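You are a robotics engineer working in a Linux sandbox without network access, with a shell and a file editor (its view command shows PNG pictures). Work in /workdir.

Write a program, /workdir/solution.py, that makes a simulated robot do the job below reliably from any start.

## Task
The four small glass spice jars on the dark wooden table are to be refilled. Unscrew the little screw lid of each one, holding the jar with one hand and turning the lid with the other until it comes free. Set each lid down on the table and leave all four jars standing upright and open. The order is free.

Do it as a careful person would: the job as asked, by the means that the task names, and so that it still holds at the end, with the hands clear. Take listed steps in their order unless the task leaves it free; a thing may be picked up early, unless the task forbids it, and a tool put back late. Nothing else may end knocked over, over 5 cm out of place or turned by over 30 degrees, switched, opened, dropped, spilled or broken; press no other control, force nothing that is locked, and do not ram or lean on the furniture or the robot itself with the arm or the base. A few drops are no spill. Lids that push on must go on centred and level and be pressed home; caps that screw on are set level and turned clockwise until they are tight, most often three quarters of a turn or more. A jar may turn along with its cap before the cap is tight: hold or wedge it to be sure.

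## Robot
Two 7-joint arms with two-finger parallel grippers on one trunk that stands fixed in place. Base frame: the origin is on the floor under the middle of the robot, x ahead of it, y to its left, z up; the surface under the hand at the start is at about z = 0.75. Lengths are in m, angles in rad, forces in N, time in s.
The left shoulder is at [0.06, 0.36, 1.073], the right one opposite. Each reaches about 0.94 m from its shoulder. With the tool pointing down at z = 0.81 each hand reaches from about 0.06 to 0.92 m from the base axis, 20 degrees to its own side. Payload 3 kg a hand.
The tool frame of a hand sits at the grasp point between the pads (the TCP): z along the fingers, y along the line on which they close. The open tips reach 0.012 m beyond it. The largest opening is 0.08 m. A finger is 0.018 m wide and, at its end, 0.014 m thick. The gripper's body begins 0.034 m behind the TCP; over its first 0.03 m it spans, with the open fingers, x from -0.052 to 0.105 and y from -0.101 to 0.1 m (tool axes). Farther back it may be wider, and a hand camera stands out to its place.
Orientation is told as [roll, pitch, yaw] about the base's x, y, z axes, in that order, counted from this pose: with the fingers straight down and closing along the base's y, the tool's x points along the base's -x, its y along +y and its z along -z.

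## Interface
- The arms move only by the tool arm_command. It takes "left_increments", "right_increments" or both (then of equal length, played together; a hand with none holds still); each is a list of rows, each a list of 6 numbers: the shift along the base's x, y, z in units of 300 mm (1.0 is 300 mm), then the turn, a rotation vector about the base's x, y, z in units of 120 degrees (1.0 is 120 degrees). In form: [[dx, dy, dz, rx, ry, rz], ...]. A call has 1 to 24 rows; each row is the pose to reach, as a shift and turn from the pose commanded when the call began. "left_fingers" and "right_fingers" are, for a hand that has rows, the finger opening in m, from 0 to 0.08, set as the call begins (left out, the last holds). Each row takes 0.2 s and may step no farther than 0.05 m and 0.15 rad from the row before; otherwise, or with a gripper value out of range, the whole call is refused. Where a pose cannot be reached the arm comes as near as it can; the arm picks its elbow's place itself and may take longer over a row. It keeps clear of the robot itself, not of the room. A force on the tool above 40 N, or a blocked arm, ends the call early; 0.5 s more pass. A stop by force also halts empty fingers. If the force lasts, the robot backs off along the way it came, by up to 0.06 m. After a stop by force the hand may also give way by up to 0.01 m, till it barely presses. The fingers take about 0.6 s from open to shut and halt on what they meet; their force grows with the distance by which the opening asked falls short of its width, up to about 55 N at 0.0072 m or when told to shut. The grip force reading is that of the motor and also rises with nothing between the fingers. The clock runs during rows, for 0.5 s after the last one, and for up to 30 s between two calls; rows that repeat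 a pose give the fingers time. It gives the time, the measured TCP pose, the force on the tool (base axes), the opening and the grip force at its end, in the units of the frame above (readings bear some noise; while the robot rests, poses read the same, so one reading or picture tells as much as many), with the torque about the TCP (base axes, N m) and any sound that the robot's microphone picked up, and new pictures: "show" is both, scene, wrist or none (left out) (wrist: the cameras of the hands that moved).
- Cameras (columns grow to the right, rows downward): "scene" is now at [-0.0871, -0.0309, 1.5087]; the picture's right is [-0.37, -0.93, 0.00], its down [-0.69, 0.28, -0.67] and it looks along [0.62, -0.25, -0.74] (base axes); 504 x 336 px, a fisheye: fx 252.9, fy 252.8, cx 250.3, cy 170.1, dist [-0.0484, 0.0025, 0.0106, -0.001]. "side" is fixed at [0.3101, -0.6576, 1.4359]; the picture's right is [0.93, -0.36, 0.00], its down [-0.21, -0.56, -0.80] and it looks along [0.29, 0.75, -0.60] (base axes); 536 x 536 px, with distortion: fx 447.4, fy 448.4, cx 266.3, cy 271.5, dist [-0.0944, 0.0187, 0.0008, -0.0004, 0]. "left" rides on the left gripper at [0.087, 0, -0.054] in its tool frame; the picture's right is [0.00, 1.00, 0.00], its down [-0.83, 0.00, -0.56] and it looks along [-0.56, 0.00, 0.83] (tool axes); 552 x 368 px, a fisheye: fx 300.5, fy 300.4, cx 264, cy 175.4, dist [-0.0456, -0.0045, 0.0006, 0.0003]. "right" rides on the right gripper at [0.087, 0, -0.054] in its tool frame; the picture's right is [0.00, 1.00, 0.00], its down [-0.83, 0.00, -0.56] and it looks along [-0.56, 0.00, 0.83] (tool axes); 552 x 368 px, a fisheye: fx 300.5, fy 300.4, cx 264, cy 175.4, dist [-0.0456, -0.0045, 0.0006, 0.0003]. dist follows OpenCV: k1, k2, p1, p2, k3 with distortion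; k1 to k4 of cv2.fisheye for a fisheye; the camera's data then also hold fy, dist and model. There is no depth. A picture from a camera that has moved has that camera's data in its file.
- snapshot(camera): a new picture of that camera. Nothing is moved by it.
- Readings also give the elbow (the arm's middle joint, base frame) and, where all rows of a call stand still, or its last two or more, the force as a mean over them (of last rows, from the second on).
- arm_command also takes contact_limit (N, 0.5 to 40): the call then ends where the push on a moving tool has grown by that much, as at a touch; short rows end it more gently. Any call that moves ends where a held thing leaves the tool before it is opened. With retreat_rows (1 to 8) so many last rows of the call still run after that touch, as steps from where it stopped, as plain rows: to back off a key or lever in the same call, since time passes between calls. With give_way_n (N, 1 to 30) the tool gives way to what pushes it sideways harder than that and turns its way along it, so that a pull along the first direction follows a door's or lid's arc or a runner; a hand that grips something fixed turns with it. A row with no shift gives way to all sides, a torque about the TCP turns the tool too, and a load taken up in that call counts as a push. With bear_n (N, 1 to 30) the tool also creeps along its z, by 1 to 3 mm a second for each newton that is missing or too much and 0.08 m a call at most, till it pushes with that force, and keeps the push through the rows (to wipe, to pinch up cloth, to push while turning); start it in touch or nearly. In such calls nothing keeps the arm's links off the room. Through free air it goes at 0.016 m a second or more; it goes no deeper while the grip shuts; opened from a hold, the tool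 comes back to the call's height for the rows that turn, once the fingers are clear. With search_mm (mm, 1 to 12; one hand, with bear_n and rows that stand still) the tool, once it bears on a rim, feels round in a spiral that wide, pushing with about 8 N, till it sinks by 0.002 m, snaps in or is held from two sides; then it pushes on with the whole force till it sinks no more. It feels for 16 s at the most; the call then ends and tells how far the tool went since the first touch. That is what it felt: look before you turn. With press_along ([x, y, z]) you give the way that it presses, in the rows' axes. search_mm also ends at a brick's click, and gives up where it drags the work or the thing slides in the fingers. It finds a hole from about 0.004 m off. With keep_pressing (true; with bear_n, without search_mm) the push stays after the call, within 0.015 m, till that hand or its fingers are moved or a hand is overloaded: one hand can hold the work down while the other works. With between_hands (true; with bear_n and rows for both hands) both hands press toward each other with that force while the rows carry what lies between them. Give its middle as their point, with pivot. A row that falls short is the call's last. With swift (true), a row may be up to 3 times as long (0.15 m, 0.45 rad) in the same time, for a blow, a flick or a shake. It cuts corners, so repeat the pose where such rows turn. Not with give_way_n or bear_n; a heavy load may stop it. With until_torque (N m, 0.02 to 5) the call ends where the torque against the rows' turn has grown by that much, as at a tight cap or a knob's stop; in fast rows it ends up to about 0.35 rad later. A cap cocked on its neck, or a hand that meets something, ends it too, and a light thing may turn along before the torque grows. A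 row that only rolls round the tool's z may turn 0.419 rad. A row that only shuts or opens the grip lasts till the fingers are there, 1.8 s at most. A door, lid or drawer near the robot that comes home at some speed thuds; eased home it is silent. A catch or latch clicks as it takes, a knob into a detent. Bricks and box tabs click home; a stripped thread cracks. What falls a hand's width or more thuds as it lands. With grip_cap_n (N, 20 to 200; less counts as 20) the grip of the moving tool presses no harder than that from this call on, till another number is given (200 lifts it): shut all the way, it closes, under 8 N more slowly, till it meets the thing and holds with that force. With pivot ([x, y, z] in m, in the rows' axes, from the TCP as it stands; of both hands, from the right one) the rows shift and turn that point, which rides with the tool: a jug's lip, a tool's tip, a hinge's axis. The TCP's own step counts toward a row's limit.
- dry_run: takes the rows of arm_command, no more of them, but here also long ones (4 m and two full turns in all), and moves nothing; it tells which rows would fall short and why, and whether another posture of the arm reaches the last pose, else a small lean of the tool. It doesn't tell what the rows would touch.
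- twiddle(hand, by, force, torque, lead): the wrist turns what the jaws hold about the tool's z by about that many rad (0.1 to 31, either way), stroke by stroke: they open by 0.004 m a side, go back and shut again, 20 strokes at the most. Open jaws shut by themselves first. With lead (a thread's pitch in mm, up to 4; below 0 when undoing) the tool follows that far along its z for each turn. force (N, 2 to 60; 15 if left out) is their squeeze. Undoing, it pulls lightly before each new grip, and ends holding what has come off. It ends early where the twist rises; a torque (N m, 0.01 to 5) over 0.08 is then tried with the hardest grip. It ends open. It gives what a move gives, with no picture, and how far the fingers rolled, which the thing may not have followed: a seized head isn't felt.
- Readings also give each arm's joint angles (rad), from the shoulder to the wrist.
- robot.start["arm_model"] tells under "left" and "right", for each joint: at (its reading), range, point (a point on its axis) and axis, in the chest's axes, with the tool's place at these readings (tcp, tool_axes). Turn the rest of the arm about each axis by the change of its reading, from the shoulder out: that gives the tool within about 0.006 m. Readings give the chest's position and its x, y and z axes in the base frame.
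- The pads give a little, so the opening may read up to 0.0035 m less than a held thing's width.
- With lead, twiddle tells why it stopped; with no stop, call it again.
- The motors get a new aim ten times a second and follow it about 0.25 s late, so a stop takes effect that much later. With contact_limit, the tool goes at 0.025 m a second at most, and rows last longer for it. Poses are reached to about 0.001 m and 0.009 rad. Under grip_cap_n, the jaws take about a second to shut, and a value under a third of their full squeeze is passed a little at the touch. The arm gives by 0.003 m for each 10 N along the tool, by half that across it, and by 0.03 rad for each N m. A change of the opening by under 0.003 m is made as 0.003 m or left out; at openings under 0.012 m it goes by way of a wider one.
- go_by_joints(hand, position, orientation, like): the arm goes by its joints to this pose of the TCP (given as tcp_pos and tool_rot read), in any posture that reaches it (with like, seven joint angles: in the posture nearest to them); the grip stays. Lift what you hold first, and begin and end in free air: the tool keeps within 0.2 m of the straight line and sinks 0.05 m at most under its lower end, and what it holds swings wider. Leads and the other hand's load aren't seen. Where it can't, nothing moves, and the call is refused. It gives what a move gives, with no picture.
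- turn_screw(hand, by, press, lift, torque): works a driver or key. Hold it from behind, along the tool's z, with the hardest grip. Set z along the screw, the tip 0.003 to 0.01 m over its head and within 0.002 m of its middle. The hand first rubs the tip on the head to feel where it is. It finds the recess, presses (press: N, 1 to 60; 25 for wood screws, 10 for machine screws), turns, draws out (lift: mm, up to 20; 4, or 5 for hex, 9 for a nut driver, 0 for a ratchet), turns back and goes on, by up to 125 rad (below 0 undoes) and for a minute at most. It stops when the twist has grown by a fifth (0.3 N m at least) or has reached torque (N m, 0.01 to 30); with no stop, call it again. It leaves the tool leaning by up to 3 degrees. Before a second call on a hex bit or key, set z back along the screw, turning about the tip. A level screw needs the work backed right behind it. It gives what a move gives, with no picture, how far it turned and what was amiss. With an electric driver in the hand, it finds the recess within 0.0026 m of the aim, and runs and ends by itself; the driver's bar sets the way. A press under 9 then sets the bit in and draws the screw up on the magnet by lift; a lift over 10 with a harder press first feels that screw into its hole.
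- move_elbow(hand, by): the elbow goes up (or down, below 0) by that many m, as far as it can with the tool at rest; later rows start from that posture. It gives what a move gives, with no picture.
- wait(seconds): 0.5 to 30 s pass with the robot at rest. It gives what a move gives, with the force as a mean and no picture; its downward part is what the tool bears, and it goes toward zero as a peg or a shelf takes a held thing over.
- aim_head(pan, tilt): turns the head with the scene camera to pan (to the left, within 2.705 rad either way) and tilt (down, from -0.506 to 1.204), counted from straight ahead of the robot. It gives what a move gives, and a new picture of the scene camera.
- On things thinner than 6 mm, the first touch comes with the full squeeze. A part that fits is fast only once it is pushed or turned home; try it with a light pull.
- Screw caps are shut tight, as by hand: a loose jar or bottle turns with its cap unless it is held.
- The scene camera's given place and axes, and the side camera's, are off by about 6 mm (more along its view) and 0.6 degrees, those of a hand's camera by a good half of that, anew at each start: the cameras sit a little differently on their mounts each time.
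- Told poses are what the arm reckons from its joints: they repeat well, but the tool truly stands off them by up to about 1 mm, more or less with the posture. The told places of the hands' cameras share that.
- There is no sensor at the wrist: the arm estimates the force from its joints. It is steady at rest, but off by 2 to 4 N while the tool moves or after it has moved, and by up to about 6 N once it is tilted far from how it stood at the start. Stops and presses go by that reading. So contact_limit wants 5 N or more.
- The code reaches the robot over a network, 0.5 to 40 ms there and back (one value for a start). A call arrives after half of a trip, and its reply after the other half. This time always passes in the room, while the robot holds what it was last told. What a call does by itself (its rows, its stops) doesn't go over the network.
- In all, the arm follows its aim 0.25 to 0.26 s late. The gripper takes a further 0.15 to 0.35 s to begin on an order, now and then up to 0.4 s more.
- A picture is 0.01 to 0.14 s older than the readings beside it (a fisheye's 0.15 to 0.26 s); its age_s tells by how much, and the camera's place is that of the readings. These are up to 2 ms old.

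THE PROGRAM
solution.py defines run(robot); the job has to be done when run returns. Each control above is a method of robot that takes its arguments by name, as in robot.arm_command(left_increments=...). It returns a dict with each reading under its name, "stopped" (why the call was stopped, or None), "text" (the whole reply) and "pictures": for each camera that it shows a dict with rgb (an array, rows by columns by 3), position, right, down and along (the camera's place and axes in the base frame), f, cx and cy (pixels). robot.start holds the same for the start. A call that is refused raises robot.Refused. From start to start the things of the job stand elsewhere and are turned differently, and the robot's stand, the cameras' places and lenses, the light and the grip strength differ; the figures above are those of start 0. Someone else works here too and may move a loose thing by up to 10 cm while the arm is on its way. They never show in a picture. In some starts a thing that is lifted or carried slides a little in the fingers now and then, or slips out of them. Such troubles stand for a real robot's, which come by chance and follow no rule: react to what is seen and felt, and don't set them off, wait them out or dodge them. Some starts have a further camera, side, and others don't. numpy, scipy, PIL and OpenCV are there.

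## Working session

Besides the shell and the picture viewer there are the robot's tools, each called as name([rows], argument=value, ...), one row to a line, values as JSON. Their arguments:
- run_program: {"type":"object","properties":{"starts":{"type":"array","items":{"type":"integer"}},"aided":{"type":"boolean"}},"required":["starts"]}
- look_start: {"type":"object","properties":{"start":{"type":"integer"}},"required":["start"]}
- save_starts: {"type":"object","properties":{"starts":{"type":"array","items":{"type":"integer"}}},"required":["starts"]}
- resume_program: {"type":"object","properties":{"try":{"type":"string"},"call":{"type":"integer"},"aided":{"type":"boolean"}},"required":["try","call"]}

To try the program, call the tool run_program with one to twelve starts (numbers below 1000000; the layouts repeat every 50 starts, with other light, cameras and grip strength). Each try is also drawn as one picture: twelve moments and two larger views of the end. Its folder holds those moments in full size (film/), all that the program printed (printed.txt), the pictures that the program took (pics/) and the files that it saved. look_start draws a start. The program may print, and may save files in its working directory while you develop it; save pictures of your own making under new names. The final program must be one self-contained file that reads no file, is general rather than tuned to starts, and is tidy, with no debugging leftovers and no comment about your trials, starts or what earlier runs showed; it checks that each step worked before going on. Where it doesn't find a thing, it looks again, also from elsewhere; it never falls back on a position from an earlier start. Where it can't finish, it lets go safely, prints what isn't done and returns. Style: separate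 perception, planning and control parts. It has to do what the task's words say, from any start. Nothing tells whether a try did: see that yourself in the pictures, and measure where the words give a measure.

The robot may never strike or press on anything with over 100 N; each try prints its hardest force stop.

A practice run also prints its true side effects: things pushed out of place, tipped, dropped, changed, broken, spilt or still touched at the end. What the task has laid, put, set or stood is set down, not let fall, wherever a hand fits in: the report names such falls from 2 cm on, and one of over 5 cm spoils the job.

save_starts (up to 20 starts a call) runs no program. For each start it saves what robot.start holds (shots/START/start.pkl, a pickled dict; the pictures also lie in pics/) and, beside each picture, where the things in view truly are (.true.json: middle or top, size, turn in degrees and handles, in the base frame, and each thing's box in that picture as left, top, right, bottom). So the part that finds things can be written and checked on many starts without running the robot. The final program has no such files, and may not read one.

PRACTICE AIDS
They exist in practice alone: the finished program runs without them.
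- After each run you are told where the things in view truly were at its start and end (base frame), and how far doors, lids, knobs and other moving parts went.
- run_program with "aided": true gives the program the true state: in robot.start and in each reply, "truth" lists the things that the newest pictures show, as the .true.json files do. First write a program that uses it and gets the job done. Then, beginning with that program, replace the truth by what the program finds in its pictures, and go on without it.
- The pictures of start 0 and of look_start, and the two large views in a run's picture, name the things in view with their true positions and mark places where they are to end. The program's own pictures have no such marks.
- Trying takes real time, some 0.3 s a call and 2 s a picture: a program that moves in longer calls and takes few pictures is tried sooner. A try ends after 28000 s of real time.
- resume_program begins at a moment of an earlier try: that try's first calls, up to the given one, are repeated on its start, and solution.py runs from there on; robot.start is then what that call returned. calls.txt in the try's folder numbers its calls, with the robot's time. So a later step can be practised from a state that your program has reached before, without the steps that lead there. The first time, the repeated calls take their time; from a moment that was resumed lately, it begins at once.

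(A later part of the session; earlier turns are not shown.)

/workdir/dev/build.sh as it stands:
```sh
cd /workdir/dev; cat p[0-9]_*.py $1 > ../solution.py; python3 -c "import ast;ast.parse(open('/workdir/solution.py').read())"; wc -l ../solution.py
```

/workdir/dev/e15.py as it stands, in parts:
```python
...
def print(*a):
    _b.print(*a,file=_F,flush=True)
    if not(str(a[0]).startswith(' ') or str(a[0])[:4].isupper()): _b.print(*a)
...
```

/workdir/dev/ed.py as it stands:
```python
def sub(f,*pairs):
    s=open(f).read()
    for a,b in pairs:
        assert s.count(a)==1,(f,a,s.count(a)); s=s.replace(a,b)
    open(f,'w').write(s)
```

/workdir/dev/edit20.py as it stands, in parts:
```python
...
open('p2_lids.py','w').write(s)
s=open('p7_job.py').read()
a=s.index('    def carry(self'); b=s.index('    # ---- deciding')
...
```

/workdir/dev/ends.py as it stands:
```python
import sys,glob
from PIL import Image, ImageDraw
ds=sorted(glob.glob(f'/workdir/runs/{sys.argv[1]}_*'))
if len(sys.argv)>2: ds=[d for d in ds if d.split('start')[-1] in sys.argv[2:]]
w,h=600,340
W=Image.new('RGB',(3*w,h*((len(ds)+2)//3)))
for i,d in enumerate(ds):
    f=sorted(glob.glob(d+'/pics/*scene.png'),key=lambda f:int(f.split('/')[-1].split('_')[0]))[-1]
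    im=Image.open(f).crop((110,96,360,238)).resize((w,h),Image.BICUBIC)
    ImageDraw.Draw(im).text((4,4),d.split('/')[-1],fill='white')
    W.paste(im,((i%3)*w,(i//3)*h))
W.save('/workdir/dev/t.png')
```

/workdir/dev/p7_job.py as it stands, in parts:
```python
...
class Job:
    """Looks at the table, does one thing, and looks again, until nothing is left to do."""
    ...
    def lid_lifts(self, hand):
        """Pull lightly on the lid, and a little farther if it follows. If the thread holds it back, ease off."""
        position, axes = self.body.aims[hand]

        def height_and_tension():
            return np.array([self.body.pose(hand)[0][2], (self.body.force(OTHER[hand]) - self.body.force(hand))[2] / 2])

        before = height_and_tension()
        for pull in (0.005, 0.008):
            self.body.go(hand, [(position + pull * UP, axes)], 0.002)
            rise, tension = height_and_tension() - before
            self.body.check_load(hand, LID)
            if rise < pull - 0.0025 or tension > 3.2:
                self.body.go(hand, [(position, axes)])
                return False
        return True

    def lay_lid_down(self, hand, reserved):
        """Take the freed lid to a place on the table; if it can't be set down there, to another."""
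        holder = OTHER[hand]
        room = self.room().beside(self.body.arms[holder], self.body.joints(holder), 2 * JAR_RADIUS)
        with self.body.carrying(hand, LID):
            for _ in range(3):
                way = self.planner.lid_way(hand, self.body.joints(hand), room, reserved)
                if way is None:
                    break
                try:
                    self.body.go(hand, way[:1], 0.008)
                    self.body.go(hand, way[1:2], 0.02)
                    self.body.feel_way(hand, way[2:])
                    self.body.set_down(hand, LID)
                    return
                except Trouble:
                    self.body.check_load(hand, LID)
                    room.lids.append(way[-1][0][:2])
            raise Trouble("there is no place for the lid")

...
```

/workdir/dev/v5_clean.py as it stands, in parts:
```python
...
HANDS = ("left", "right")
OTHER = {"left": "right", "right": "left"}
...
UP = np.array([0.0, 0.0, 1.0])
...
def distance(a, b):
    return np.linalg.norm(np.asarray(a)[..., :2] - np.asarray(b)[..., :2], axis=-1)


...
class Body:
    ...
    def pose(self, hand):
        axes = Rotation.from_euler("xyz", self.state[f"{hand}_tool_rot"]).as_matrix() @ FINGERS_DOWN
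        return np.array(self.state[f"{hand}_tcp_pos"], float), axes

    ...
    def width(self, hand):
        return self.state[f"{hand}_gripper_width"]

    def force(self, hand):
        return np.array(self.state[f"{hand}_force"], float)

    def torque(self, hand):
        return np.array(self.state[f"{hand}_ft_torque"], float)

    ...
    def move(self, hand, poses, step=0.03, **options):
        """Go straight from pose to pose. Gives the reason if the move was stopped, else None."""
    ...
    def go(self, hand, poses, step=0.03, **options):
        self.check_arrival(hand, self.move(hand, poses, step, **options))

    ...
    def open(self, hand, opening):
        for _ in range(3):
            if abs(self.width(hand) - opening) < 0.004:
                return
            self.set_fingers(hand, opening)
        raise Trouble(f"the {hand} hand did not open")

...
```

```bash
cd /workdir; cat dev/e16.py; cat dev/pm.py; ls runs/075_start838 runs/075_start838/pics | head -120; cat dev/pulls.py
```

```text
def run(robot):
    j=Job(robot); b=j.body; h=max(HANDS,key=lambda h:b.pose(h)[0][2]); o=OTHER[h]
    p=b.aims[h]
    for k in range(3):
        t0=b.torque(h)[2],b.torque(o)[2]; r=j.lid_turns_lightly(h); t1=b.torque(h)[2],b.torque(o)[2]
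        print(h,r,t0,t1,round(((t1[1]-t1[0])-(t0[1]-t0[0]))/2,2))
        b.open(h,LID_OPENING); b.go(h,[p]); b.grip(h,LID_RADIUS,FULL_GRIP)
import sys
from PIL import Image, ImageDraw
d=sys.argv[1]; nc=int(sys.argv[2]); fs=sys.argv[3:]
w,h=552,368
W=Image.new('RGB',(nc*w,h*((len(fs)+nc-1)//nc)))
for i,f in enumerate(fs):
    im=Image.open(f'/workdir/runs/{d}/pics/{f}.png').convert('RGB').resize((w,h)); ImageDraw.Draw(im).text((4,4),f,fill='yellow')
    W.paste(im,((i%nc)*w,(i//nc)*h))
W.save('/workdir/dev/t.png')
runs/075_start838:
calls.txt
film
film.png
pics
printed.txt
solution.py

runs/075_start838/pics:
000_left.json
000_left.png
000_right.json
000_right.png
000_scene.json
000_scene.png
000_side.json
000_side.png
003_scene.json
003_scene.png
005_left.json
005_left.png
006_right.json
006_right.png
007_scene.json
007_scene.png
011_left.json
011_left.png
014_left.json
014_left.png
018_left.json
018_left.png
021_left.json
021_left.png
022_right.json
022_right.png
023_scene.json
023_scene.png
027_right.json
027_right.png
030_right.json
030_right.png
034_right.json
034_right.png
037_left.json
037_left.png
038_right.json
038_right.png
039_scene.json
039_scene.png
045_left.json
045_left.png
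049_left.json
049_left.png
051_left.json
051_left.png
055_left.json
055_left.png
057_left.json
057_left.png
063_left.json
063_left.png
064_right.json
064_right.png
065_scene.json
065_scene.png
070_left.json
070_left.png
074_left.json
074_left.png
076_left.json
076_left.png
078_left.json
078_left.png
080_left.json
080_left.png
083_left.json
083_left.png
085_left.json
085_left.png
087_left.json
087_left.png
089_left.json
089_left.png
091_left.json
091_left.png
093_left.json
093_left.png
097_left.json
097_left.png
099_left.json
099_left.png
105_left.json
105_left.png
106_right.json
106_right.png
107_scene.json
107_scene.png
113_right.json
113_right.png
117_right.json
117_right.png
121_right.json
121_right.png
148_left.json
148_left.png
151_left.json
151_left.png
156_right.json
156_right.png
159_right.json
159_right.png
161_right.json
161_right.png
167_left.json
167_left.png
168_right.json
168_right.png
169_scene.json
169_scene.png
173_right.json
import glob,re,sys,numpy as np
R=[];S=[]
for f in sorted(sum([glob.glob(f'/workdir/runs/{p}_*/trace.txt') for p in sys.argv[1:]],[])):
    L=open(f).read().split('\n'); prev=None; pend=None; sight=None; inopen=False
    for l in L:
        m=re.match(r'\s+t=([\d.]+) (\S+) \S+ (\w) p=(\[.*?\]) F=(\[.*?\]) .*oF=(\[.*?\])',l)
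        if m:
            cur=(m[2],eval(m[4])[2],(eval(m[6])[2]-eval(m[5])[2])/2,m[1])
            if cur[0]=='lid_lifts' and prev[0]!='lid_lifts': pend=(1000*(cur[1]-prev[1]),cur[2]-prev[2],f.split('/')[-2],cur[3])
            prev=cur
        if l.startswith('LID_LIFTS'): R.append((l.split()[1]=='True',)+pend)
        if l.startswith('OPEN_JAR'): inopen=True; sight=np.array(eval(re.search(r'\[.*?\]',l)[0]))
        if l.startswith('SURVEY') and inopen:
            inopen=False
            P=np.array([eval(x) for x in re.findall(r'[OS](\[.*?\])',l)])
            S.append((1000*np.linalg.norm(P-sight,axis=1).min(),f.split('/')[-2],sight))
T=[r for r in R if r[0]];F=[r for r in R if not r[0]]
print(len(T),len(F))
print('true rise',np.percentile([r[1] for r in T],[0,5,50,95,100]).round(1),'tension',np.percentile([r[2] for r in T],[0,5,50,95,100]).round(1))
print('false rise',np.percentile([r[1] for r in F],[0,5,50,95,100]).round(1),'tension',np.percentile([r[2] for r in F],[0,1,5,50,95,100]).round(1))
for r in sorted(F,key=lambda r:r[2])[:14]: print('F %.1f %.1f'%r[1:3],*r[3:])
for r in sorted(T,key=lambda r:-r[2])[:6]: print('T %.1f %.1f'%r[1:3],*r[3:])
print(len(S)); 
for s in sorted(S,key=lambda s:-s[0])[:8]: print('%.1f'%s[0],s[1],s[2])
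```

```bash
cd /workdir; cat > dev/e17.py <<'EOF'


def run(robot):
    j=Job(robot); b=j.body; h=max(HANDS,key=lambda h:b.pose(h)[0][2]); o=OTHER[h]
    def show(tag):
        r=robot.snapshot(camera=o); robot.snapshot(camera=h)
        print(tag,b.pose(h)[0],b.force(h),b.force(o),b.torque(h),b.torque(o),b.width(h),b.width(o),[(t['name'],t['centre'],t['tilt']) for t in r.get('truth',[]) if t['name'] in('lid','spice jar') and distance(t['centre'],b.pose(h)[0])<0.06])
    show('start')
    p,a=b.aims[h]
    for z in (0.005,0.008,0.012,0.016,0.024,0.032):
        print(b.move(h,[(p+z*UP,a)],0.002)); show(z)
EOF
sh dev/build.sh e17.py
```

```text
1695 ../solution.py
```

resume_program(try="075_start838", call=211, aided=true)

```text
start 838: the program ran to its end; ended at 297 s after 20 calls; force stops 0; side effects: spice jar was pushed out of place; spice jar is still touched; spice jar/cap is still touched; picture: runs/076_start838/film.png
truly, at the start (base frame, m): spice jar middle [0.565, 0.098, 0.8], turned -87.0 degrees; spice jar middle [0.357, 0.208, 0.8], turned -1.0 degrees; spice jar middle [0.632, 0.122, 0.8], turned 54.0 degrees; spice jar middle [0.501, -0.044, 0.8], turned -121.0 degrees; lid middle [0.501, -0.044, 0.844], turned -121.0 degrees; pumpkin middle [0.455, 0.46, 0.837], turned -89.0 degrees; lid middle [0.565, 0.098, 0.844], turned -87.0 degrees; lid middle [0.632, 0.122, 0.844], turned 54.0 degrees; quince middle [0.8, 0.416, 0.797], turned -53.0 degrees; quince middle [0.801, 0.322, 0.797], turned -155.0 degrees; lid middle [0.357, 0.208, 0.844], turned -1.0 degrees; quince middle [0.797, 0.513, 0.797], turned 119.0 degrees; quince middle [0.805, 0.226, 0.795], turned -171.0 degrees; quince crate middle [0.847, 0.37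, 0.8], turned -89.0 degrees; quince middle [0.892, 0.419, 0.799], turned 48.0 degrees; quince middle [0.894, 0.324, 0.799], turned 48.0 degrees
truly, at the end (base frame, m): spice jar middle [0.565, 0.098, 0.8], turned -87.0 degrees; spice jar middle [0.354, 0.207, 0.8], turned -2.0 degrees; spice jar middle [0.641, 0.043, 0.812], turned 53.0 degrees; spice jar middle [0.501, -0.044, 0.8], turned -121.0 degrees; lid middle [0.64, 0.043, 0.858], turned -146.0 degrees; lid middle [0.565, 0.098, 0.844], turned -87.0 degrees; lid middle [0.501, -0.044, 0.844], turned -121.0 degrees; walnut middle [0.815, -0.032, 0.772], turned -96.0 degrees; walnut middle [0.835, 0.011, 0.771], turned -77.0 degrees; walnut middle [0.857, -0.033, 0.771], turned -169.0 degrees; walnut middle [0.817, -0.114, 0.771], turned -179.0 degrees; walnut middle [0.878, 0.056, 0.772], turned 70.0 degrees; lid middle [0.46, 0.2, 0.759], turned -38.0 degrees; quince middle [0.805, 0.226, 0.795], turned -171.0 degrees; walnut middle [0.853, -0.083, 0.771], turned 30.0 degrees; walnut crate middle [0.878, -0.049, 0.785], turned -89.0 degrees
start [0.6408 0.0404 0.8517] [ 0.9 -1.5 -1.1] [ 0.   1.7 -1.8] [-0.15 -0.02 -0.09] [0.06 0.12 0.56] 0.0384 0.0422 [('spice jar', [0.64, 0.041, 0.8], 0), ('lid', [0.64, 0.041, 0.847], 0)]
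None
0.005 [0.64   0.0401 0.8561] [ 0.5  0.4 -0.4] [ 0.7 -1.  -0.9] [-0.17  0.08  0.  ] [0.   0.22 0.56] 0.0395 0.0422 [('spice jar', [0.641, 0.039, 0.8], 0), ('lid', [0.641, 0.04, 0.846], 0)]
None
0.008 [0.6401 0.0406 0.857 ] [ 1.   2.3 -4.3] [-0.2 -3.1  1. ] [-0.13  0.06  0.04] [0.19 0.21 0.53] 0.038 0.0422 [('spice jar', [0.641, 0.04, 0.801], 0), ('lid', [0.641, 0.04, 0.847], 0)]
None
0.012 [0.6401 0.0413 0.8593] [ 2.3  1.8 -7.8] [-0.6 -3.9  4.9] [-0.08 -0.04  0.03] [0.24 0.17 0.57] 0.038 0.0422 [('spice jar', [0.641, 0.041, 0.803], 0), ('lid', [0.641, 0.04, 0.849], 0)]
None
0.016 [0.64   0.0413 0.8608] [  3.1   2.2 -11.6] [-2.7 -4.2  7.6] [ 0.01 -0.17 -0.02] [0.36 0.16 0.48] 0.038 0.0422 [('spice jar', [0.641, 0.041, 0.804], 1), ('lid', [0.64, 0.041, 0.851], 0)]
None
0.024 [0.64   0.0422 0.865 ] [  6.9   3.  -20.3] [-6.5 -5.3 15.5] [ 0.11 -0.24  0.04] [0.33 0.19 0.28] 0.038 0.0422 [('spice jar', [0.641, 0.042, 0.809], 1), ('lid', [0.64, 0.041, 0.855], 1)]
None
0.032 [0.6396 0.0435 0.8683] [  8.8   3.  -27.2] [-8.3 -5.7 22.8] [ 0.1  -0.4  -0.05] [0.33 0.14 0.42] 0.038 0.0422 [('spice jar', [0.641, 0.043, 0.812], 1), ('lid', [0.64, 0.043, 0.858], 1)]
```

```bash
cd /workdir; sed -n 119,150p runs/075_start838/calls.txt
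```

```text
119 147.8 s arm_command
120 148.9 s arm_command
121 149.6 s arm_command
122 150.8 s arm_command
123 153.5 s arm_command
124 155.5 s arm_command
125 158.2 s arm_command
126 159.3 s arm_command
127 160.3 s arm_command
128 161.4 s arm_command
129 161.5 s snapshot
130 162.4 s arm_command
131 162.4 s snapshot
132 163.6 s arm_command
133 165.7 s arm_command
134 168.7 s go_by_joints
135 170.1 s arm_command
136 170.1 s snapshot
137 171.2 s arm_command
138 171.2 s snapshot
139 172.2 s arm_command
140 172.2 s snapshot
141 173.3 s arm_command
142 175.9 s arm_command
143 179.9 s go_by_joints
144 180.9 s wait
145 180.9 s snapshot
146 180.9 s snapshot
147 181.0 s snapshot
148 186.6 s go_by_joints
149 187.7 s arm_command
150 188.7 s wait
```

```bash
cd /workdir; sed -i 's/for z in (0.005,0.008,0.012,0.016,0.024,0.032):/for z in (0.005,0.0):/' dev/e17.py; sed -i 's/,a)\],0.002)); show(z)/,a)],0.002 if z else 0.03)); show(z)/' dev/e17.py; sh dev/build.sh e17.py
```

```text
1695 ../solution.py
```

resume_program(try="075_start838", call=125, aided=true)

```text
start 838: the program ran to its end; ended at 161 s after 8 calls; force stops 0; side effects: spice jar was pushed out of place; spice jar is still touched; spice jar/cap is still touched; picture: runs/077_start838/film.png
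truly, at the start (base frame, m): spice jar middle [0.565, 0.098, 0.8], turned -87.0 degrees; spice jar middle [0.357, 0.208, 0.8], turned -1.0 degrees; spice jar middle [0.632, 0.122, 0.8], turned 54.0 degrees; spice jar middle [0.501, -0.044, 0.8], turned -121.0 degrees; lid middle [0.501, -0.044, 0.844], turned -121.0 degrees; pumpkin middle [0.455, 0.46, 0.837], turned -89.0 degrees; lid middle [0.565, 0.098, 0.844], turned -87.0 degrees; lid middle [0.632, 0.122, 0.844], turned 54.0 degrees; quince middle [0.8, 0.416, 0.797], turned -53.0 degrees; quince middle [0.801, 0.322, 0.797], turned -155.0 degrees; lid middle [0.357, 0.208, 0.844], turned -1.0 degrees; quince middle [0.797, 0.513, 0.797], turned 119.0 degrees; quince middle [0.805, 0.226, 0.795], turned -171.0 degrees; quince crate middle [0.847, 0.37, 0.8], turned -89.0 degrees; quince middle [0.892, 0.419, 0.799], turned 48.0 degrees; quince middle [0.894, 0.324, 0.799], turned 48.0 degrees
truly, at the end (base frame, m): spice jar middle [0.565, 0.098, 0.8], turned -87.0 degrees; spice jar middle [0.357, 0.208, 0.801], turned -5.0 degrees; spice jar middle [0.641, 0.04, 0.8], turned 54.0 degrees; spice jar middle [0.501, -0.044, 0.8], turned -121.0 degrees; lid middle [0.357, 0.209, 0.848], turned -121.0 degrees; lid middle [0.565, 0.098, 0.844], turned -87.0 degrees; pumpkin middle [0.455, 0.46, 0.837], turned -89.0 degrees; lid middle [0.501, -0.044, 0.844], turned -121.0 degrees; lid middle [0.641, 0.04, 0.844], turned 54.0 degrees; quince middle [0.805, 0.226, 0.795], turned -171.0 degrees
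start [0.3564 0.2076 0.8509] [ 0.5 -2.6  0.1] [1.  2.6 0.1] [-0.16  0.1  -0.02] [0.04 0.08 0.27] 0.0391 0.0414 [('spice jar', [0.356, 0.208, 0.8], 1), ('lid', [0.356, 0.209, 0.847], 1)]
None
0.005 [0.3569 0.2076 0.8535] [ 2.  -1.7 -7.8] [0.9 1.4 6.4] [0.1  0.17 0.02] [ 0.05 -0.08  0.16] 0.0391 0.0414 [('spice jar', [0.357, 0.208, 0.803], 1), ('lid', [0.357, 0.209, 0.85], 1)]
None
0.0 [0.357  0.2077 0.8514] [-0.9 -3.5 -1. ] [2.4 3.  1.1] [-0.06  0.15  0.2 ] [ 0.03 -0.03  0.28] 0.0391 0.0414 [('spice jar', [0.357, 0.208, 0.801], 1), ('lid', [0.357, 0.209, 0.848], 1)]
```

```bash
cd /workdir; sed -i 's/for z in (0.005,0.0):/for z in ():/' dev/e17.py; sh dev/build.sh e17.py
```

```text
1695 ../solution.py
```

resume_program(try="075_start838", call=126, aided=true)

```text
start 838: the program ran to its end; ended at 161 s after 2 calls; force stops 0; side effects: spice jar was pushed out of place; spice jar is still touched; spice jar/cap is still touched; picture: runs/078_start838/film.png
truly, at the start (base frame, m): spice jar middle [0.565, 0.098, 0.8], turned -87.0 degrees; spice jar middle [0.357, 0.208, 0.8], turned -1.0 degrees; spice jar middle [0.632, 0.122, 0.8], turned 54.0 degrees; spice jar middle [0.501, -0.044, 0.8], turned -121.0 degrees; lid middle [0.501, -0.044, 0.844], turned -121.0 degrees; pumpkin middle [0.455, 0.46, 0.837], turned -89.0 degrees; lid middle [0.565, 0.098, 0.844], turned -87.0 degrees; lid middle [0.632, 0.122, 0.844], turned 54.0 degrees; quince middle [0.8, 0.416, 0.797], turned -53.0 degrees; quince middle [0.801, 0.322, 0.797], turned -155.0 degrees; lid middle [0.357, 0.208, 0.844], turned -1.0 degrees; quince middle [0.797, 0.513, 0.797], turned 119.0 degrees; quince middle [0.805, 0.226, 0.795], turned -171.0 degrees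; quince crate middle [0.847, 0.37, 0.8], turned -89.0 degrees; quince middle [0.892, 0.419, 0.799], turned 48.0 degrees; quince middle [0.894, 0.324, 0.799], turned 48.0 degrees
truly, at the end (base frame, m): spice jar middle [0.565, 0.098, 0.8], turned -87.0 degrees; spice jar middle [0.357, 0.209, 0.803], turned -1.0 degrees; spice jar middle [0.641, 0.04, 0.8], turned 54.0 degrees; spice jar middle [0.501, -0.044, 0.8], turned -121.0 degrees; lid middle [0.357, 0.209, 0.85], turned -121.0 degrees; lid middle [0.565, 0.098, 0.844], turned -87.0 degrees; pumpkin middle [0.455, 0.46, 0.837], turned -89.0 degrees; lid middle [0.501, -0.044, 0.844], turned -121.0 degrees; lid middle [0.641, 0.04, 0.844], turned 54.0 degrees
start [0.3569 0.2082 0.8539] [ 3.7 -0.9 -9.2] [-0.6 -0.3  8. ] [0.08 0.1  0.01] [ 0.09 -0.08  0.26] 0.0391 0.0414 [('spice jar', [0.357, 0.209, 0.803], 1), ('lid', [0.357, 0.209, 0.851], 1)]
```

resume_program(try="075_start838", call=127, aided=true)

```text
start 838: the program ran to its end; ended at 161 s after 2 calls; force stops 0; side effects: spice jar was pushed out of place; spice jar is still touched; spice jar/cap is still touched; picture: runs/079_start838/film.png
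truly, at the start (base frame, m): spice jar middle [0.565, 0.098, 0.8], turned -87.0 degrees; spice jar middle [0.357, 0.208, 0.8], turned -1.0 degrees; spice jar middle [0.632, 0.122, 0.8], turned 54.0 degrees; spice jar middle [0.501, -0.044, 0.8], turned -121.0 degrees; lid middle [0.501, -0.044, 0.844], turned -121.0 degrees; pumpkin middle [0.455, 0.46, 0.837], turned -89.0 degrees; lid middle [0.565, 0.098, 0.844], turned -87.0 degrees; lid middle [0.632, 0.122, 0.844], turned 54.0 degrees; quince middle [0.8, 0.416, 0.797], turned -53.0 degrees; quince middle [0.801, 0.322, 0.797], turned -155.0 degrees; lid middle [0.357, 0.208, 0.844], turned -1.0 degrees; quince middle [0.797, 0.513, 0.797], turned 119.0 degrees; quince middle [0.805, 0.226, 0.795], turned -171.0 degrees; quince crate middle [0.847, 0.37, 0.8], turned -89.0 degrees; quince middle [0.892, 0.419, 0.799], turned 48.0 degrees; quince middle [0.894, 0.324, 0.799], turned 48.0 degrees
truly, at the end (base frame, m): spice jar middle [0.565, 0.098, 0.8], turned -87.0 degrees; spice jar middle [0.357, 0.208, 0.8], turned -1.0 degrees; spice jar middle [0.641, 0.04, 0.8], turned 54.0 degrees; spice jar middle [0.501, -0.044, 0.8], turned -121.0 degrees; lid middle [0.357, 0.209, 0.848], turned -121.0 degrees; lid middle [0.565, 0.098, 0.844], turned -87.0 degrees; pumpkin middle [0.455, 0.46, 0.837], turned -89.0 degrees; lid middle [0.501, -0.044, 0.844], turned -121.0 degrees; lid middle [0.641, 0.04, 0.844], turned 54.0 degrees
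start [0.3569 0.2079 0.8509] [ 2.2 -1.7 -2.9] [0.6 0.4 3.3] [-0.08  0.19  0.06] [ 0.04 -0.01  0.52] 0.0391 0.0414 [('spice jar', [0.357, 0.208, 0.8], 1), ('lid', [0.357, 0.209, 0.848], 1)]
```

```bash
cd /workdir; cat > dev/pulls2.py <<'EOF'
import glob,re,sys,numpy as np
R=[]
for f in sorted(sum([glob.glob(f'/workdir/runs/{p}_*/trace.txt') for p in sys.argv[1:]],[])):
    L=open(f).read().split('\n'); prev=None; base=None; want=False
    for l in L:
        m=re.match(r'\s+t=([\d.]+) (\S+) \S+ (\w) p=(\[.*?\]) F=(\[.*?\]) .*oF=(\[.*?\])',l)
        if m:
            cur=(m[2],eval(m[4])[2],(eval(m[6])[2]-eval(m[5])[2])/2,m[1])
            if cur[0]=='lid_lifts' and prev[0]!='lid_lifts': base=prev
            if want and cur[0]=='lay_lid_down': R.append((1000*(prev[1]-base[1]),prev[2]-base[2],cur[2]-base[2],cur[1],f.split('/')[-2],cur[3]))
            want=False
            prev=cur
        if l.startswith('LID_LIFTS True'): want=True
A=np.array([r[:4] for r in R]); print(len(A)); print(np.percentile(A,[0,1,5,50,95,99,100],axis=0).round(4))
for r in sorted(R,key=lambda r:-r[2])[:6]: print(r)
EOF
ls runs/*/trace.txt | sed 's/runs\///; s/_.*//' | sort | uniq -c | tail -20; python3 dev/pulls2.py '06?' '07?' '05?'
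```

```text
      2 010
      4 011
      4 012
      3 013
     10 014
      4 015
     10 016
      4 017
      3 019
     12 020
     12 024
      2 025
      6 040
     12 065
     12 071
      1 072
99
[[ 6.3    -0.95   -1.4     0.8504]
 [ 6.496  -0.656  -1.302   0.8518]
 [ 7.     -0.45   -1.01    0.8854]
 [ 7.8     0.4     0.2     0.8859]
 [ 8.6     1.25    1.4     0.8865]
 [ 8.902   1.707   1.817   0.8867]
 [ 9.      2.05    2.65    0.8867]]
(7.400000000000073, 2.05, 2.6500000000000004, 0.8856, '071_start308', '322.5')
(7.499999999999951, 0.3999999999999999, 1.8000000000000003, 0.8854, '065_start211', '186.1')
(7.299999999999973, 1.1, 1.75, 0.8862, '071_start748', '201.3')
(7.499999999999951, 0.5000000000000001, 1.5499999999999998, 0.8863, '065_start211', '473.3')
(8.099999999999996, 1.4000000000000001, 1.4000000000000004, 0.8864, '071_start722', '857.3')
(7.900000000000018, 0.9500000000000001, 1.4, 0.8856, '065_start534', '341.0')
```

```bash
cd /workdir/dev; python3 - <<'EOF'
from ed import sub
sub('p7_job.py',
('''"""Pull lightly on the lid, and a little farther if it follows. If the thread holds it back, ease off."""''',
 '''"""Pull lightly on the lid, in stages, farther than it may slide in the fingers. If it is held back, ease off."""'''),
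('for pull in (0.005, 0.008):','for pull in (0.005, 0.009, 0.015):'),
('''                self.body.go(hand, [(position, axes)])
                return False''','''                self.body.go(hand, [(position, axes)], 0.0015)
                return False'''),
('''                try:
                    self.body.go(hand, way[:1], 0.008)
''','''                self.body.go(hand, way[:1], 0.008)
                try:
'''))
EOF
awk 'length>120{print FILENAME": "FNR}' p[0-9]_*.py; grep -n "def lid_lifts" -A 42 p7_job.py
```

```text
p7_job.py: 200
199:    def lid_lifts(self, hand):
200-        """Pull lightly on the lid, in stages, farther than it may slide in the fingers. If it is held back, ease off."""
201-        position, axes = self.body.aims[hand]
202-
203-        def height_and_tension():
204-            return np.array([self.body.pose(hand)[0][2], (self.body.force(OTHER[hand]) - self.body.force(hand))[2] / 2])
205-
206-        before = height_and_tension()
207-        for pull in (0.005, 0.009, 0.015):
208-            self.body.go(hand, [(position + pull * UP, axes)], 0.002)
209-            rise, tension = height_and_tension() - before
210-            self.body.check_load(hand, LID)
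211-            if rise < pull - 0.0025 or tension > 3.2:
212-                self.body.go(hand, [(position, axes)], 0.0015)
213-                return False
214-        return True
215-
216-    def lay_lid_down(self, hand, reserved):
217-        """Take the freed lid to a place on the table; if it can't be set down there, to another."""
218-        holder = OTHER[hand]
219-        room = self.room().beside(self.body.arms[holder], self.body.joints(holder), 2 * JAR_RADIUS)
220-        with self.body.carrying(hand, LID):
221-            for _ in range(3):
222-                way = self.planner.lid_way(hand, self.body.joints(hand), room, reserved)
223-                if way is None:
224-                    break
225-                self.body.go(hand, way[:1], 0.008)
226-                try:
227-                    self.body.go(hand, way[1:2], 0.02)
228-                    self.body.feel_way(hand, way[2:])
229-                    self.body.set_down(hand, LID)
230-                    return
231-                except Trouble:
232-                    self.body.check_load(hand, LID)
233-                    room.lids.append(way[-1][0][:2])
234-            raise Trouble("there is no place for the lid")
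235-
236-    def transfer(self, thing, plan):
237-        with self.at_work(plan.reach, LID_OPENING) as hand:
238-            self.take_from_above(hand, thing, plan.reach.poses[0][1])
239-            thing.moves.append(plan)
240-            thing.moved_at = self.body.state["time"]
241-            try:
```

```bash
cd /workdir/dev; python3 - <<'EOF'
from ed import sub
sub('p7_job.py',
('"""Pull lightly on the lid, in stages, farther than it may slide in the fingers. If it is held back, ease off."""',
 '"""Pull lightly on the lid, by stages farther than it may slide in the fingers. If it holds, ease off."""'),
('for pull in (0.005, 0.009, 0.015):','for pull in (0.005, 0.008, 0.014):'))
EOF
awk 'length>120{print FILENAME": "FNR}' p[0-9]_*.py; sh build.sh dbg.py
```

```text
1739 ../solution.py
```

run_program(starts=[838,850,851,852,853,854,855,856,857,859,860,862])

```text
start 838: the program ran to its end; ended at 507 s after 357 calls; force stops 0; side effects: none; picture: runs/080_start838/film.png
truly, at the start (base frame, m): spice jar middle [0.565, 0.098, 0.8], turned -87.0 degrees; spice jar middle [0.357, 0.208, 0.8], turned -1.0 degrees; spice jar middle [0.632, 0.122, 0.8], turned 54.0 degrees; spice jar middle [0.501, -0.044, 0.8], turned -121.0 degrees; lid middle [0.501, -0.044, 0.844], turned -121.0 degrees; pumpkin middle [0.455, 0.46, 0.837], turned -89.0 degrees; lid middle [0.565, 0.098, 0.844], turned -87.0 degrees; lid middle [0.632, 0.122, 0.844], turned 54.0 degrees; quince middle [0.8, 0.416, 0.797], turned -53.0 degrees; quince middle [0.801, 0.322, 0.797], turned -155.0 degrees; lid middle [0.357, 0.208, 0.844], turned -1.0 degrees; quince middle [0.797, 0.513, 0.797], turned 119.0 degrees; quince middle [0.805, 0.226, 0.795],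 turned -171.0 degrees; quince crate middle [0.847, 0.37, 0.8], turned -89.0 degrees; quince middle [0.892, 0.419, 0.799], turned 48.0 degrees; quince middle [0.894, 0.324, 0.799], turned 48.0 degrees
truly, at the end (base frame, m): spice jar middle [0.565, 0.098, 0.8], turned -86.0 degrees; spice jar middle [0.357, 0.208, 0.8], turned -2.0 degrees; spice jar middle [0.634, 0.123, 0.8], turned 54.0 degrees; spice jar middle [0.5, -0.044, 0.8], turned -122.0 degrees; pumpkin middle [0.455, 0.46, 0.837], turned -89.0 degrees
All four jars stand open, and their lids lie on the table.

start 850: the program ran to its end; ended at 526 s after 392 calls; force stops 0; side effects: none; picture: runs/080_start850/film.png
truly, at the start (base frame, m): spice jar middle [0.486, 0.12, 0.8], turned 124.0 degrees; spice jar middle [0.492, -0.051, 0.8], turned -77.0 degrees; spice jar middle [0.609, 0.015, 0.8], turned 79.0 degrees; spice jar middle [0.82, -0.206, 0.8], turned -10.0 degrees; lid middle [0.486, 0.12, 0.844], turned 124.0 degrees; lid middle [0.492, -0.051, 0.844], turned -77.0 degrees; lid middle [0.609, 0.015, 0.844], turned 79.0 degrees; lid middle [0.82, -0.206, 0.844], turned -10.0 degrees
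truly, at the end (base frame, m): spice jar middle [0.486, 0.12, 0.8], turned 125.0 degrees; spice jar middle [0.493, -0.051, 0.8], turned -77.0 degrees; spice jar middle [0.608, 0.015, 0.8], turned 80.0 degrees; spice jar middle [0.82, -0.207, 0.8], turned -6.0 degrees
All four jars stand open, and their lids lie on the table.

start 851: the program ran to its end; ended at 554 s after 417 calls; force stops 0; side effects: none; picture: runs/080_start851/film.png
truly, at the start (base frame, m): spice jar middle [0.464, -0.068, 0.8], turned -87.0 degrees; spice jar middle [0.422, -0.221, 0.8], turned -148.0 degrees; spice jar middle [0.621, -0.096, 0.8], turned 1.0 degrees; spice jar middle [0.735, -0.074, 0.8], turned -169.0 degrees; lid middle [0.422, -0.221, 0.844], turned -148.0 degrees; lid middle [0.621, -0.096, 0.844], turned 1.0 degrees; lid middle [0.735, -0.074, 0.844], turned -169.0 degrees; quince middle [0.832, 0.357, 0.795], turned -167.0 degrees; lid middle [0.464, -0.068, 0.844], turned -87.0 degrees; walnut middle [0.864, 0.101, 0.772], turned -91.0 degrees; walnut middle [0.88, 0.145, 0.771], turned -72.0 degrees; walnut middle [0.919, 0.194, 0.772], turned 75.0 degrees; walnut middle [0.906, 0.103, 0.771], turned -164.0 degrees; walnut middle [0.872, 0.019, 0.771], turned -174.0 degrees; walnut middle [0.906, 0.053, 0.771], turned 35.0 degrees; walnut crate middle [0.928, 0.089, 0.785], turned -84.0 degrees
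truly, at the end (base frame, m): spice jar middle [0.464, -0.069, 0.8], turned -85.0 degrees; spice jar middle [0.422, -0.22, 0.8], turned -146.0 degrees; spice jar middle [0.621, -0.097, 0.8], turned 5.0 degrees; spice jar middle [0.745, -0.066, 0.8], turned -165.0 degrees
All four jars stand open, and their lids lie on the table.

start 852: the program ran to its end; ended at 430 s after 285 calls; force stops 0; side effects: none; picture: runs/080_start852/film.png
truly, at the start (base frame, m): spice jar middle [0.518, 0.038, 0.8], turned -114.0 degrees; spice jar middle [0.498, -0.246, 0.8], turned 20.0 degrees; spice jar middle [0.438, -0.039, 0.8], turned 49.0 degrees; spice jar middle [0.587, -0.277, 0.8], turned 99.0 degrees; lid middle [0.587, -0.277, 0.844], turned 99.0 degrees; lid middle [0.518, 0.038, 0.844], turned -114.0 degrees; lid middle [0.498, -0.246, 0.844], turned 20.0 degrees; quince middle [0.783, 0.276, 0.795], turned -166.0 degrees; walnut middle [0.832, 0.065, 0.771], turned -72.0 degrees; lid middle [0.438, -0.039, 0.844], turned 49.0 degrees; quince middle [0.771, 0.372, 0.797], turned -150.0 degrees; walnut middle [0.816, 0.021, 0.772], turned -91.0 degrees; walnut middle [0.871, 0.114, 0.772], turned 75.0 degrees; quince middle [0.876, 0.286, 0.797], turned -15.0 degrees; walnut middle [0.858, 0.023, 0.771], turned -164.0 degrees; walnut middle [0.916, 0.121, 0.772], turned -153.0 degrees
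truly, at the end (base frame, m): spice jar middle [0.517, 0.038, 0.8], turned -114.0 degrees; spice jar middle [0.494, -0.246, 0.8], turned 25.0 degrees; spice jar middle [0.438, -0.04, 0.8], turned 48.0 degrees; spice jar middle [0.585, -0.278, 0.8], turned 100.0 degrees; pumpkin middle [0.413, 0.479, 0.837], turned -83.0 degrees
All four jars stand open, and their lids lie on the table.

start 853: the program ran to its end; ended at 449 s after 287 calls; force stops 0; side effects: none; picture: runs/080_start853/film.png
truly, at the start (base frame, m): spice jar middle [0.421, -0.109, 0.8], turned 96.0 degrees; spice jar middle [0.468, -0.2, 0.8], turned -143.0 degrees; spice jar middle [0.714, 0.171, 0.8], turned -130.0 degrees; spice jar middle [0.617, -0.266, 0.8], turned 39.0 degrees; lid middle [0.714, 0.171, 0.844], turned -130.0 degrees; lid middle [0.468, -0.2, 0.844], turned -143.0 degrees; lid middle [0.617, -0.266, 0.844], turned 39.0 degrees; lid middle [0.421, -0.109, 0.844], turned 96.0 degrees; pumpkin middle [0.558, 0.428, 0.837], turned -96.0 degrees; quince middle [0.878, 0.153, 0.795], turned -178.0 degrees; quince middle [0.886, 0.249, 0.797], turned -162.0 degrees; walnut middle [0.881, -0.064, 0.771], turned -84.0 degrees; walnut middle [0.857, -0.103, 0.772], turned -103.0 degrees
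truly, at the end (base frame, m): spice jar middle [0.421, -0.109, 0.8], turned 95.0 degrees; spice jar middle [0.466, -0.2, 0.8], turned -143.0 degrees; spice jar middle [0.714, 0.171, 0.8], turned -130.0 degrees; spice jar middle [0.617, -0.267, 0.8], turned 38.0 degrees
All four jars stand open, and their lids lie on the table.

start 854: the program ran to its end; ended at 551 s after 410 calls; force stops 0; side effects: none; picture: runs/080_start854/film.png
truly, at the start (base frame, m): spice jar middle [0.423, 0.156, 0.8], turned 55.0 degrees; spice jar middle [0.413, -0.16, 0.8], turned -173.0 degrees; spice jar middle [0.529, 0.237, 0.8], turned -120.0 degrees; spice jar middle [0.537, 0.062, 0.8], turned 98.0 degrees; lid middle [0.529, 0.237, 0.844], turned -120.0 degrees; lid middle [0.423, 0.156, 0.844], turned 55.0 degrees; pumpkin middle [0.547, 0.471, 0.837], turned -92.0 degrees; lid middle [0.537, 0.062, 0.844], turned 98.0 degrees; lid middle [0.413, -0.16, 0.844], turned -173.0 degrees; walnut middle [0.873, -0.124, 0.771], turned 178.0 degrees; walnut middle [0.884, -0.171, 0.771], turned 27.0 degrees; walnut middle [0.877, -0.041, 0.772], turned -99.0 degrees; walnut middle [0.911, -0.095, 0.771], turned 27.0 degrees; walnut middle [0.928, -0.142, 0.771], turned -173.0 degrees; walnut middle [0.899, 0.0, 0.771], turned -80.0 degrees; walnut middle [0.919, -0.046, 0.771], turned -173.0 degrees
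truly, at the end (base frame, m): spice jar middle [0.423, 0.156, 0.8], turned 54.0 degrees; spice jar middle [0.413, -0.16, 0.8], turned -174.0 degrees; spice jar middle [0.531, 0.238, 0.8], turned -115.0 degrees; spice jar middle [0.537, 0.062, 0.8], turned 98.0 degrees
Looking again, because the lid slid out of the left hand.
All four jars stand open, and their lids lie on the table.

start 855: the program ran to its end; ended at 451 s after 294 calls; force stops 0; side effects: none; picture: runs/080_start855/film.png
truly, at the start (base frame, m): spice jar middle [0.621, -0.098, 0.8], turned -136.0 degrees; spice jar middle [0.591, 0.065, 0.8], turned -32.0 degrees; spice jar middle [0.433, 0.156, 0.8], turned 169.0 degrees; spice jar middle [0.426, -0.143, 0.8], turned 123.0 degrees; lid middle [0.426, -0.143, 0.844], turned 123.0 degrees; lid middle [0.433, 0.156, 0.844], turned 169.0 degrees; lid middle [0.621, -0.098, 0.844], turned -136.0 degrees; pumpkin middle [0.489, 0.447, 0.837], turned -90.0 degrees; lid middle [0.591, 0.065, 0.844], turned -32.0 degrees; quince middle [0.832, 0.299, 0.797], turned -157.0 degrees; quince middle [0.833, 0.203, 0.795], turned -173.0 degrees; quince middle [0.833, 0.393, 0.797], turned -55.0 degrees; quince crate middle [0.879, 0.346, 0.8], turned -90.0 degrees; quince middle [0.833, 0.49, 0.797], turned 117.0 degrees; quince middle [0.925, 0.298, 0.799], turned 46.0 degrees; quince middle [0.926, 0.202, 0.797], turned -21.0 degrees
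truly, at the end (base frame, m): spice jar middle [0.621, -0.098, 0.8], turned -136.0 degrees; spice jar middle [0.591, 0.064, 0.8], turned -25.0 degrees; spice jar middle [0.432, 0.156, 0.8], turned 168.0 degrees; spice jar middle [0.426, -0.143, 0.8], turned 123.0 degrees; pumpkin middle [0.489, 0.447, 0.837], turned -90.0 degrees
Looking again, because the left hand did not arrive: stopped in row 11 (left hand): the force on the tool changed by as much as was asked; the commanded pose now lies on the row's line, as far along as the tool got.
All four jars stand open, and their lids lie on the table.

start 856: the program ran to its end; ended at 433 s after 283 calls; force stops 0; side effects: none; picture: runs/080_start856/film.png
truly, at the start (base frame, m): spice jar middle [0.478, -0.248, 0.8], turned 129.0 degrees; spice jar middle [0.455, -0.158, 0.8], turned 0.0 degrees; spice jar middle [0.553, 0.025, 0.8], turned -32.0 degrees; spice jar middle [0.571, -0.242, 0.8], turned -5.0 degrees; lid middle [0.553, 0.025, 0.844], turned -32.0 degrees; lid middle [0.478, -0.248, 0.844], turned 129.0 degrees; lid middle [0.455, -0.158, 0.844], turned 0.0 degrees; lid middle [0.571, -0.242, 0.844], turned -5.0 degrees; walnut middle [0.831, 0.044, 0.772], turned -91.0 degrees; walnut middle [0.846, 0.088, 0.771], turned -71.0 degrees; quince middle [0.796, 0.299, 0.795], turned -166.0 degrees; walnut middle [0.839, -0.038, 0.771], turned -173.0 degrees
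truly, at the end (base frame, m): spice jar middle [0.478, -0.249, 0.8], turned 129.0 degrees; spice jar middle [0.454, -0.157, 0.8], turned 5.0 degrees; spice jar middle [0.553, 0.025, 0.8], turned -32.0 degrees; spice jar middle [0.571, -0.242, 0.8], turned -5.0 degrees; pumpkin middle [0.425, 0.5, 0.837], turned -83.0 degrees
All four jars stand open, and their lids lie on the table.

start 857: the program ran to its end; ended at 443 s after 285 calls; force stops 0; side effects: none; picture: runs/080_start857/film.png
truly, at the start (base frame, m): spice jar middle [0.494, -0.224, 0.8], turned 105.0 degrees; spice jar middle [0.36, -0.099, 0.8], turned -22.0 degrees; spice jar middle [0.523, 0.164, 0.8], turned -139.0 degrees; spice jar middle [0.673, -0.088, 0.8], turned 169.0 degrees; lid middle [0.523, 0.164, 0.844], turned -139.0 degrees; lid middle [0.494, -0.224, 0.844], turned 105.0 degrees; lid middle [0.36, -0.099, 0.844], turned -22.0 degrees; lid middle [0.673, -0.088, 0.844], turned 169.0 degrees; pumpkin middle [0.476, 0.528, 0.837], turned -89.0 degrees; quince middle [0.825, 0.292, 0.795], turned -172.0 degrees
truly, at the end (base frame, m): spice jar middle [0.495, -0.226, 0.8], turned 106.0 degrees; spice jar middle [0.361, -0.099, 0.8], turned -22.0 degrees; spice jar middle [0.522, 0.163, 0.8], turned -139.0 degrees; spice jar middle [0.673, -0.088, 0.8], turned 170.0 degrees
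All four jars stand open, and their lids lie on the table.

start 859: the program ran to its end; ended at 667 s after 492 calls; force stops 0; side effects: none; picture: runs/080_start859/film.png
truly, at the start (base frame, m): spice jar middle [0.579, 0.113, 0.8], turned -135.0 degrees; spice jar middle [0.619, 0.012, 0.8], turned 175.0 degrees; spice jar middle [0.49, 0.108, 0.8], turned 85.0 degrees; spice jar middle [0.716, -0.21, 0.8], turned 64.0 degrees; lid middle [0.716, -0.21, 0.844], turned 64.0 degrees; lid middle [0.579, 0.113, 0.844], turned -135.0 degrees; lid middle [0.49, 0.108, 0.844], turned 85.0 degrees; lid middle [0.619, 0.012, 0.844], turned 175.0 degrees; pumpkin middle [0.511, 0.469, 0.837], turned -86.0 degrees; walnut middle [0.9, -0.087, 0.771], turned -176.0 degrees; quince middle [0.872, 0.252, 0.795], turned -169.0 degrees; quince middle [0.864, 0.348, 0.797], turned -152.0 degrees; walnut middle [0.895, -0.004, 0.772], turned -93.0 degrees; walnut middle [0.957, -0.098, 0.771], turned -166.0 degrees
truly, at the end (base frame, m): spice jar middle [0.579, 0.114, 0.8], turned -130.0 degrees; spice jar middle [0.619, 0.013, 0.8], turned 178.0 degrees; spice jar middle [0.489, 0.108, 0.8], turned 85.0 degrees; spice jar middle [0.709, -0.209, 0.8], turned 65.0 degrees
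All four jars stand open, and their lids lie on the table.

start 860: the program ran to its end; ended at 588 s after 474 calls; force stops 0; side effects: none; picture: runs/080_start860/film.png
truly, at the start (base frame, m): spice jar middle [0.564, 0.078, 0.8], turned 178.0 degrees; spice jar middle [0.644, -0.067, 0.8], turned -171.0 degrees; spice jar middle [0.502, -0.087, 0.8], turned 39.0 degrees; spice jar middle [0.732, 0.031, 0.8], turned 110.0 degrees; lid middle [0.502, -0.087, 0.844], turned 39.0 degrees; lid middle [0.564, 0.078, 0.844], turned 178.0 degrees; lid middle [0.644, -0.067, 0.844], turned -171.0 degrees; lid middle [0.732, 0.031, 0.844], turned 110.0 degrees; quince middle [0.82, 0.286, 0.795], turned -167.0 degrees; quince middle [0.81, 0.382, 0.797], turned -151.0 degrees; pumpkin middle [0.455, 0.496, 0.837], turned -85.0 degrees; walnut middle [0.864, 0.074, 0.771], turned -73.0 degrees; walnut middle [0.848, 0.031, 0.772], turned -92.0 degrees; walnut middle [0.871, -0.097, 0.771], turned 35.0 degrees; walnut middle [0.855, -0.052, 0.771], turned -175.0 degrees; walnut middle [0.904, 0.122, 0.772], turned 74.0 degrees
truly, at the end (base frame, m): spice jar middle [0.564, 0.079, 0.8], turned -176.0 degrees; spice jar middle [0.648, -0.069, 0.8], turned -166.0 degrees; spice jar middle [0.499, -0.085, 0.8], turned 40.0 degrees; spice jar middle [0.739, 0.038, 0.8], turned 109.0 degrees; pumpkin middle [0.455, 0.496, 0.837], turned -85.0 degrees
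All four jars stand open, and their lids lie on the table.

start 862: the program ran to its end; ended at 592 s after 525 calls; force stops 0; side effects: none; picture: runs/080_start862/film.png
truly, at the start (base frame, m): spice jar middle [0.598, 0.118, 0.8], turned 40.0 degrees; spice jar middle [0.446, -0.025, 0.8], turned 179.0 degrees; spice jar middle [0.636, 0.252, 0.8], turned 179.0 degrees; spice jar middle [0.705, -0.227, 0.8], turned 156.0 degrees; lid middle [0.446, -0.025, 0.844], turned 179.0 degrees; lid middle [0.636, 0.252, 0.844], turned 179.0 degrees; lid middle [0.598, 0.118, 0.844], turned 40.0 degrees; lid middle [0.705, -0.227, 0.844], turned 156.0 degrees; pumpkin middle [0.531, 0.478, 0.837], turned -90.0 degrees; quince middle [0.875, 0.235, 0.795], turned -173.0 degrees; quince middle [0.874, 0.331, 0.797], turned -157.0 degrees; quince middle [0.875, 0.425, 0.797], turned -55.0 degrees
truly, at the end (base frame, m): spice jar middle [0.598, 0.118, 0.8], turned 39.0 degrees; spice jar middle [0.446, -0.025, 0.8], turned 178.0 degrees; spice jar middle [0.637, 0.253, 0.8], turned 180.0 degrees; spice jar middle [0.705, -0.227, 0.8], turned 156.0 degrees
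All four jars stand open, and their lids lie on the table.
```

```bash
cd /workdir; python3 dev/ends.py 080; grep -n -B8 -A3 "Looking again" runs/080_start855/trace.txt | cut -c1-230; python3 dev/pulls.py 080
```

```text
203-OPEN_JAR [0.59, 0.064] holder left -110.0
204-    t=333.2 open_jar arm l p=[0.3999, 0.33, 1.2302] F=[-0.5, 0.0, -1.0] Tz=-0.19 w=0.07 oF=[-0.2, -1.1, 0.3] ow=0.0704  
205-    t=335.9 open_jar go_ l p=[0.6022, 0.0966, 0.9994] F=[-2.4, 2.8, 3.2] Tz=0.2 w=0.07 oF=[-0.4, -3.0, 0.2] ow=0.0704  
206-    t=337.0 hold_jar arm l p=[0.6024, 0.0969, 0.9281] F=[-1.6, 2.9, 4.2] Tz=0.1 w=0.07 oF=[-0.6, -2.7, -0.3] ow=0.0704  
207-SIGHT left shut jar [0.5895, 0.0608] d=[-1.0, -3.1] q=0.80
208-    t=342.0 hold_jar arm l p=[0.602, 0.0941, 0.8508] F=[-3.7, 3.6, 2.6] Tz=0.18 w=0.07 oF=[-0.2, -0.5, 0.7] ow=0.0704 stopped in row 11 (left hand): the force on the tool changed by as much as was asked; the commanded pose now
209-    t=344.1 open_jar arm l p=[0.6016, 0.0948, 0.9996] F=[-2.5, 1.0, 1.7] Tz=0.03 w=0.07 oF=[0.2, -0.6, 0.9] ow=0.0704  
210-    t=346.8 rest go_ l p=[0.3998, 0.3299, 1.2299] F=[1.3, 0.1, 0.3] Tz=-0.12 w=0.07 oF=[-0.3, -0.4, -0.8] ow=0.0704  
211:Looking again, because the left hand did not arrive: stopped in row 11 (left hand): the force on the tool changed by as much as was asked; the commanded pose now lies on the row's line, as far along as the tool got.
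212-SURVEY t=348 P[[0.49, 0.44, 0.1]] O[0.619, -0.101]3:0.79 O[0.433, 0.156]3:0.99 O[0.425, -0.143]3:0.49 S[0.591, 0.063]2:0.69 L[0.682, -0.041]2:0.67 L[0.48, -0.077]3:1.05 L[0.503, 0.199]3:0.74
213-OPEN_JAR [0.591, 0.063] holder left 20.0
214-    t=352.7 open_jar go_ l p=[0.5576, 0.0515, 0.9998] F=[-0.4, 1.5, 1.0] Tz=-0.18 w=0.07 oF=[-0.6, 0.2, 1.4] ow=0.0704  
48 192
true rise [3.6 3.8 4.7 5.3 6.2] tension [-0.5 -0.3  0.5  1.5  1.8]
false rise [0.9 1.4 2.1 2.7 3.1] tension [3.8 3.8 4.4 6.5 8.3 9.8]
F 1.8 3.8 080_start854 126.3
F 2.5 3.8 080_start859 157.9
F 1.5 3.8 080_start860 144.3
F 1.5 3.9 080_start850 129.6
F 2.7 4.0 080_start862 172.5
F 1.8 4.0 080_start859 246.3
F 0.9 4.1 080_start862 272.5
F 3.1 4.2 080_start838 105.3
F 1.7 4.3 080_start850 417.0
F 1.9 4.3 080_start851 317.4
F 2.3 4.3 080_start854 115.3
F 1.5 4.4 080_start850 118.0
F 2.5 4.4 080_start859 169.0
F 2.2 4.5 080_start862 144.9
T 4.6 1.8 080_start854 373.9
T 3.7 1.8 080_start851 248.4
T 4.5 1.6 080_start855 415.5
T 4.3 1.4 080_start851 151.0
T 4.3 1.2 080_start857 309.4
T 4.0 1.2 080_start854 148.9
49
4.5 080_start860 [ 0.645 -0.068]
4.5 080_start860 [ 0.502 -0.087]
3.2 080_start852 [ 0.588 -0.277]
3.2 080_start852 [ 0.498 -0.246]
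3.2 080_start851 [ 0.464 -0.068]
3.2 080_start853 [0.716 0.17 ]
3.0 080_start838 [0.641 0.04 ]
3.0 080_start854 [0.639 0.08 ]
```

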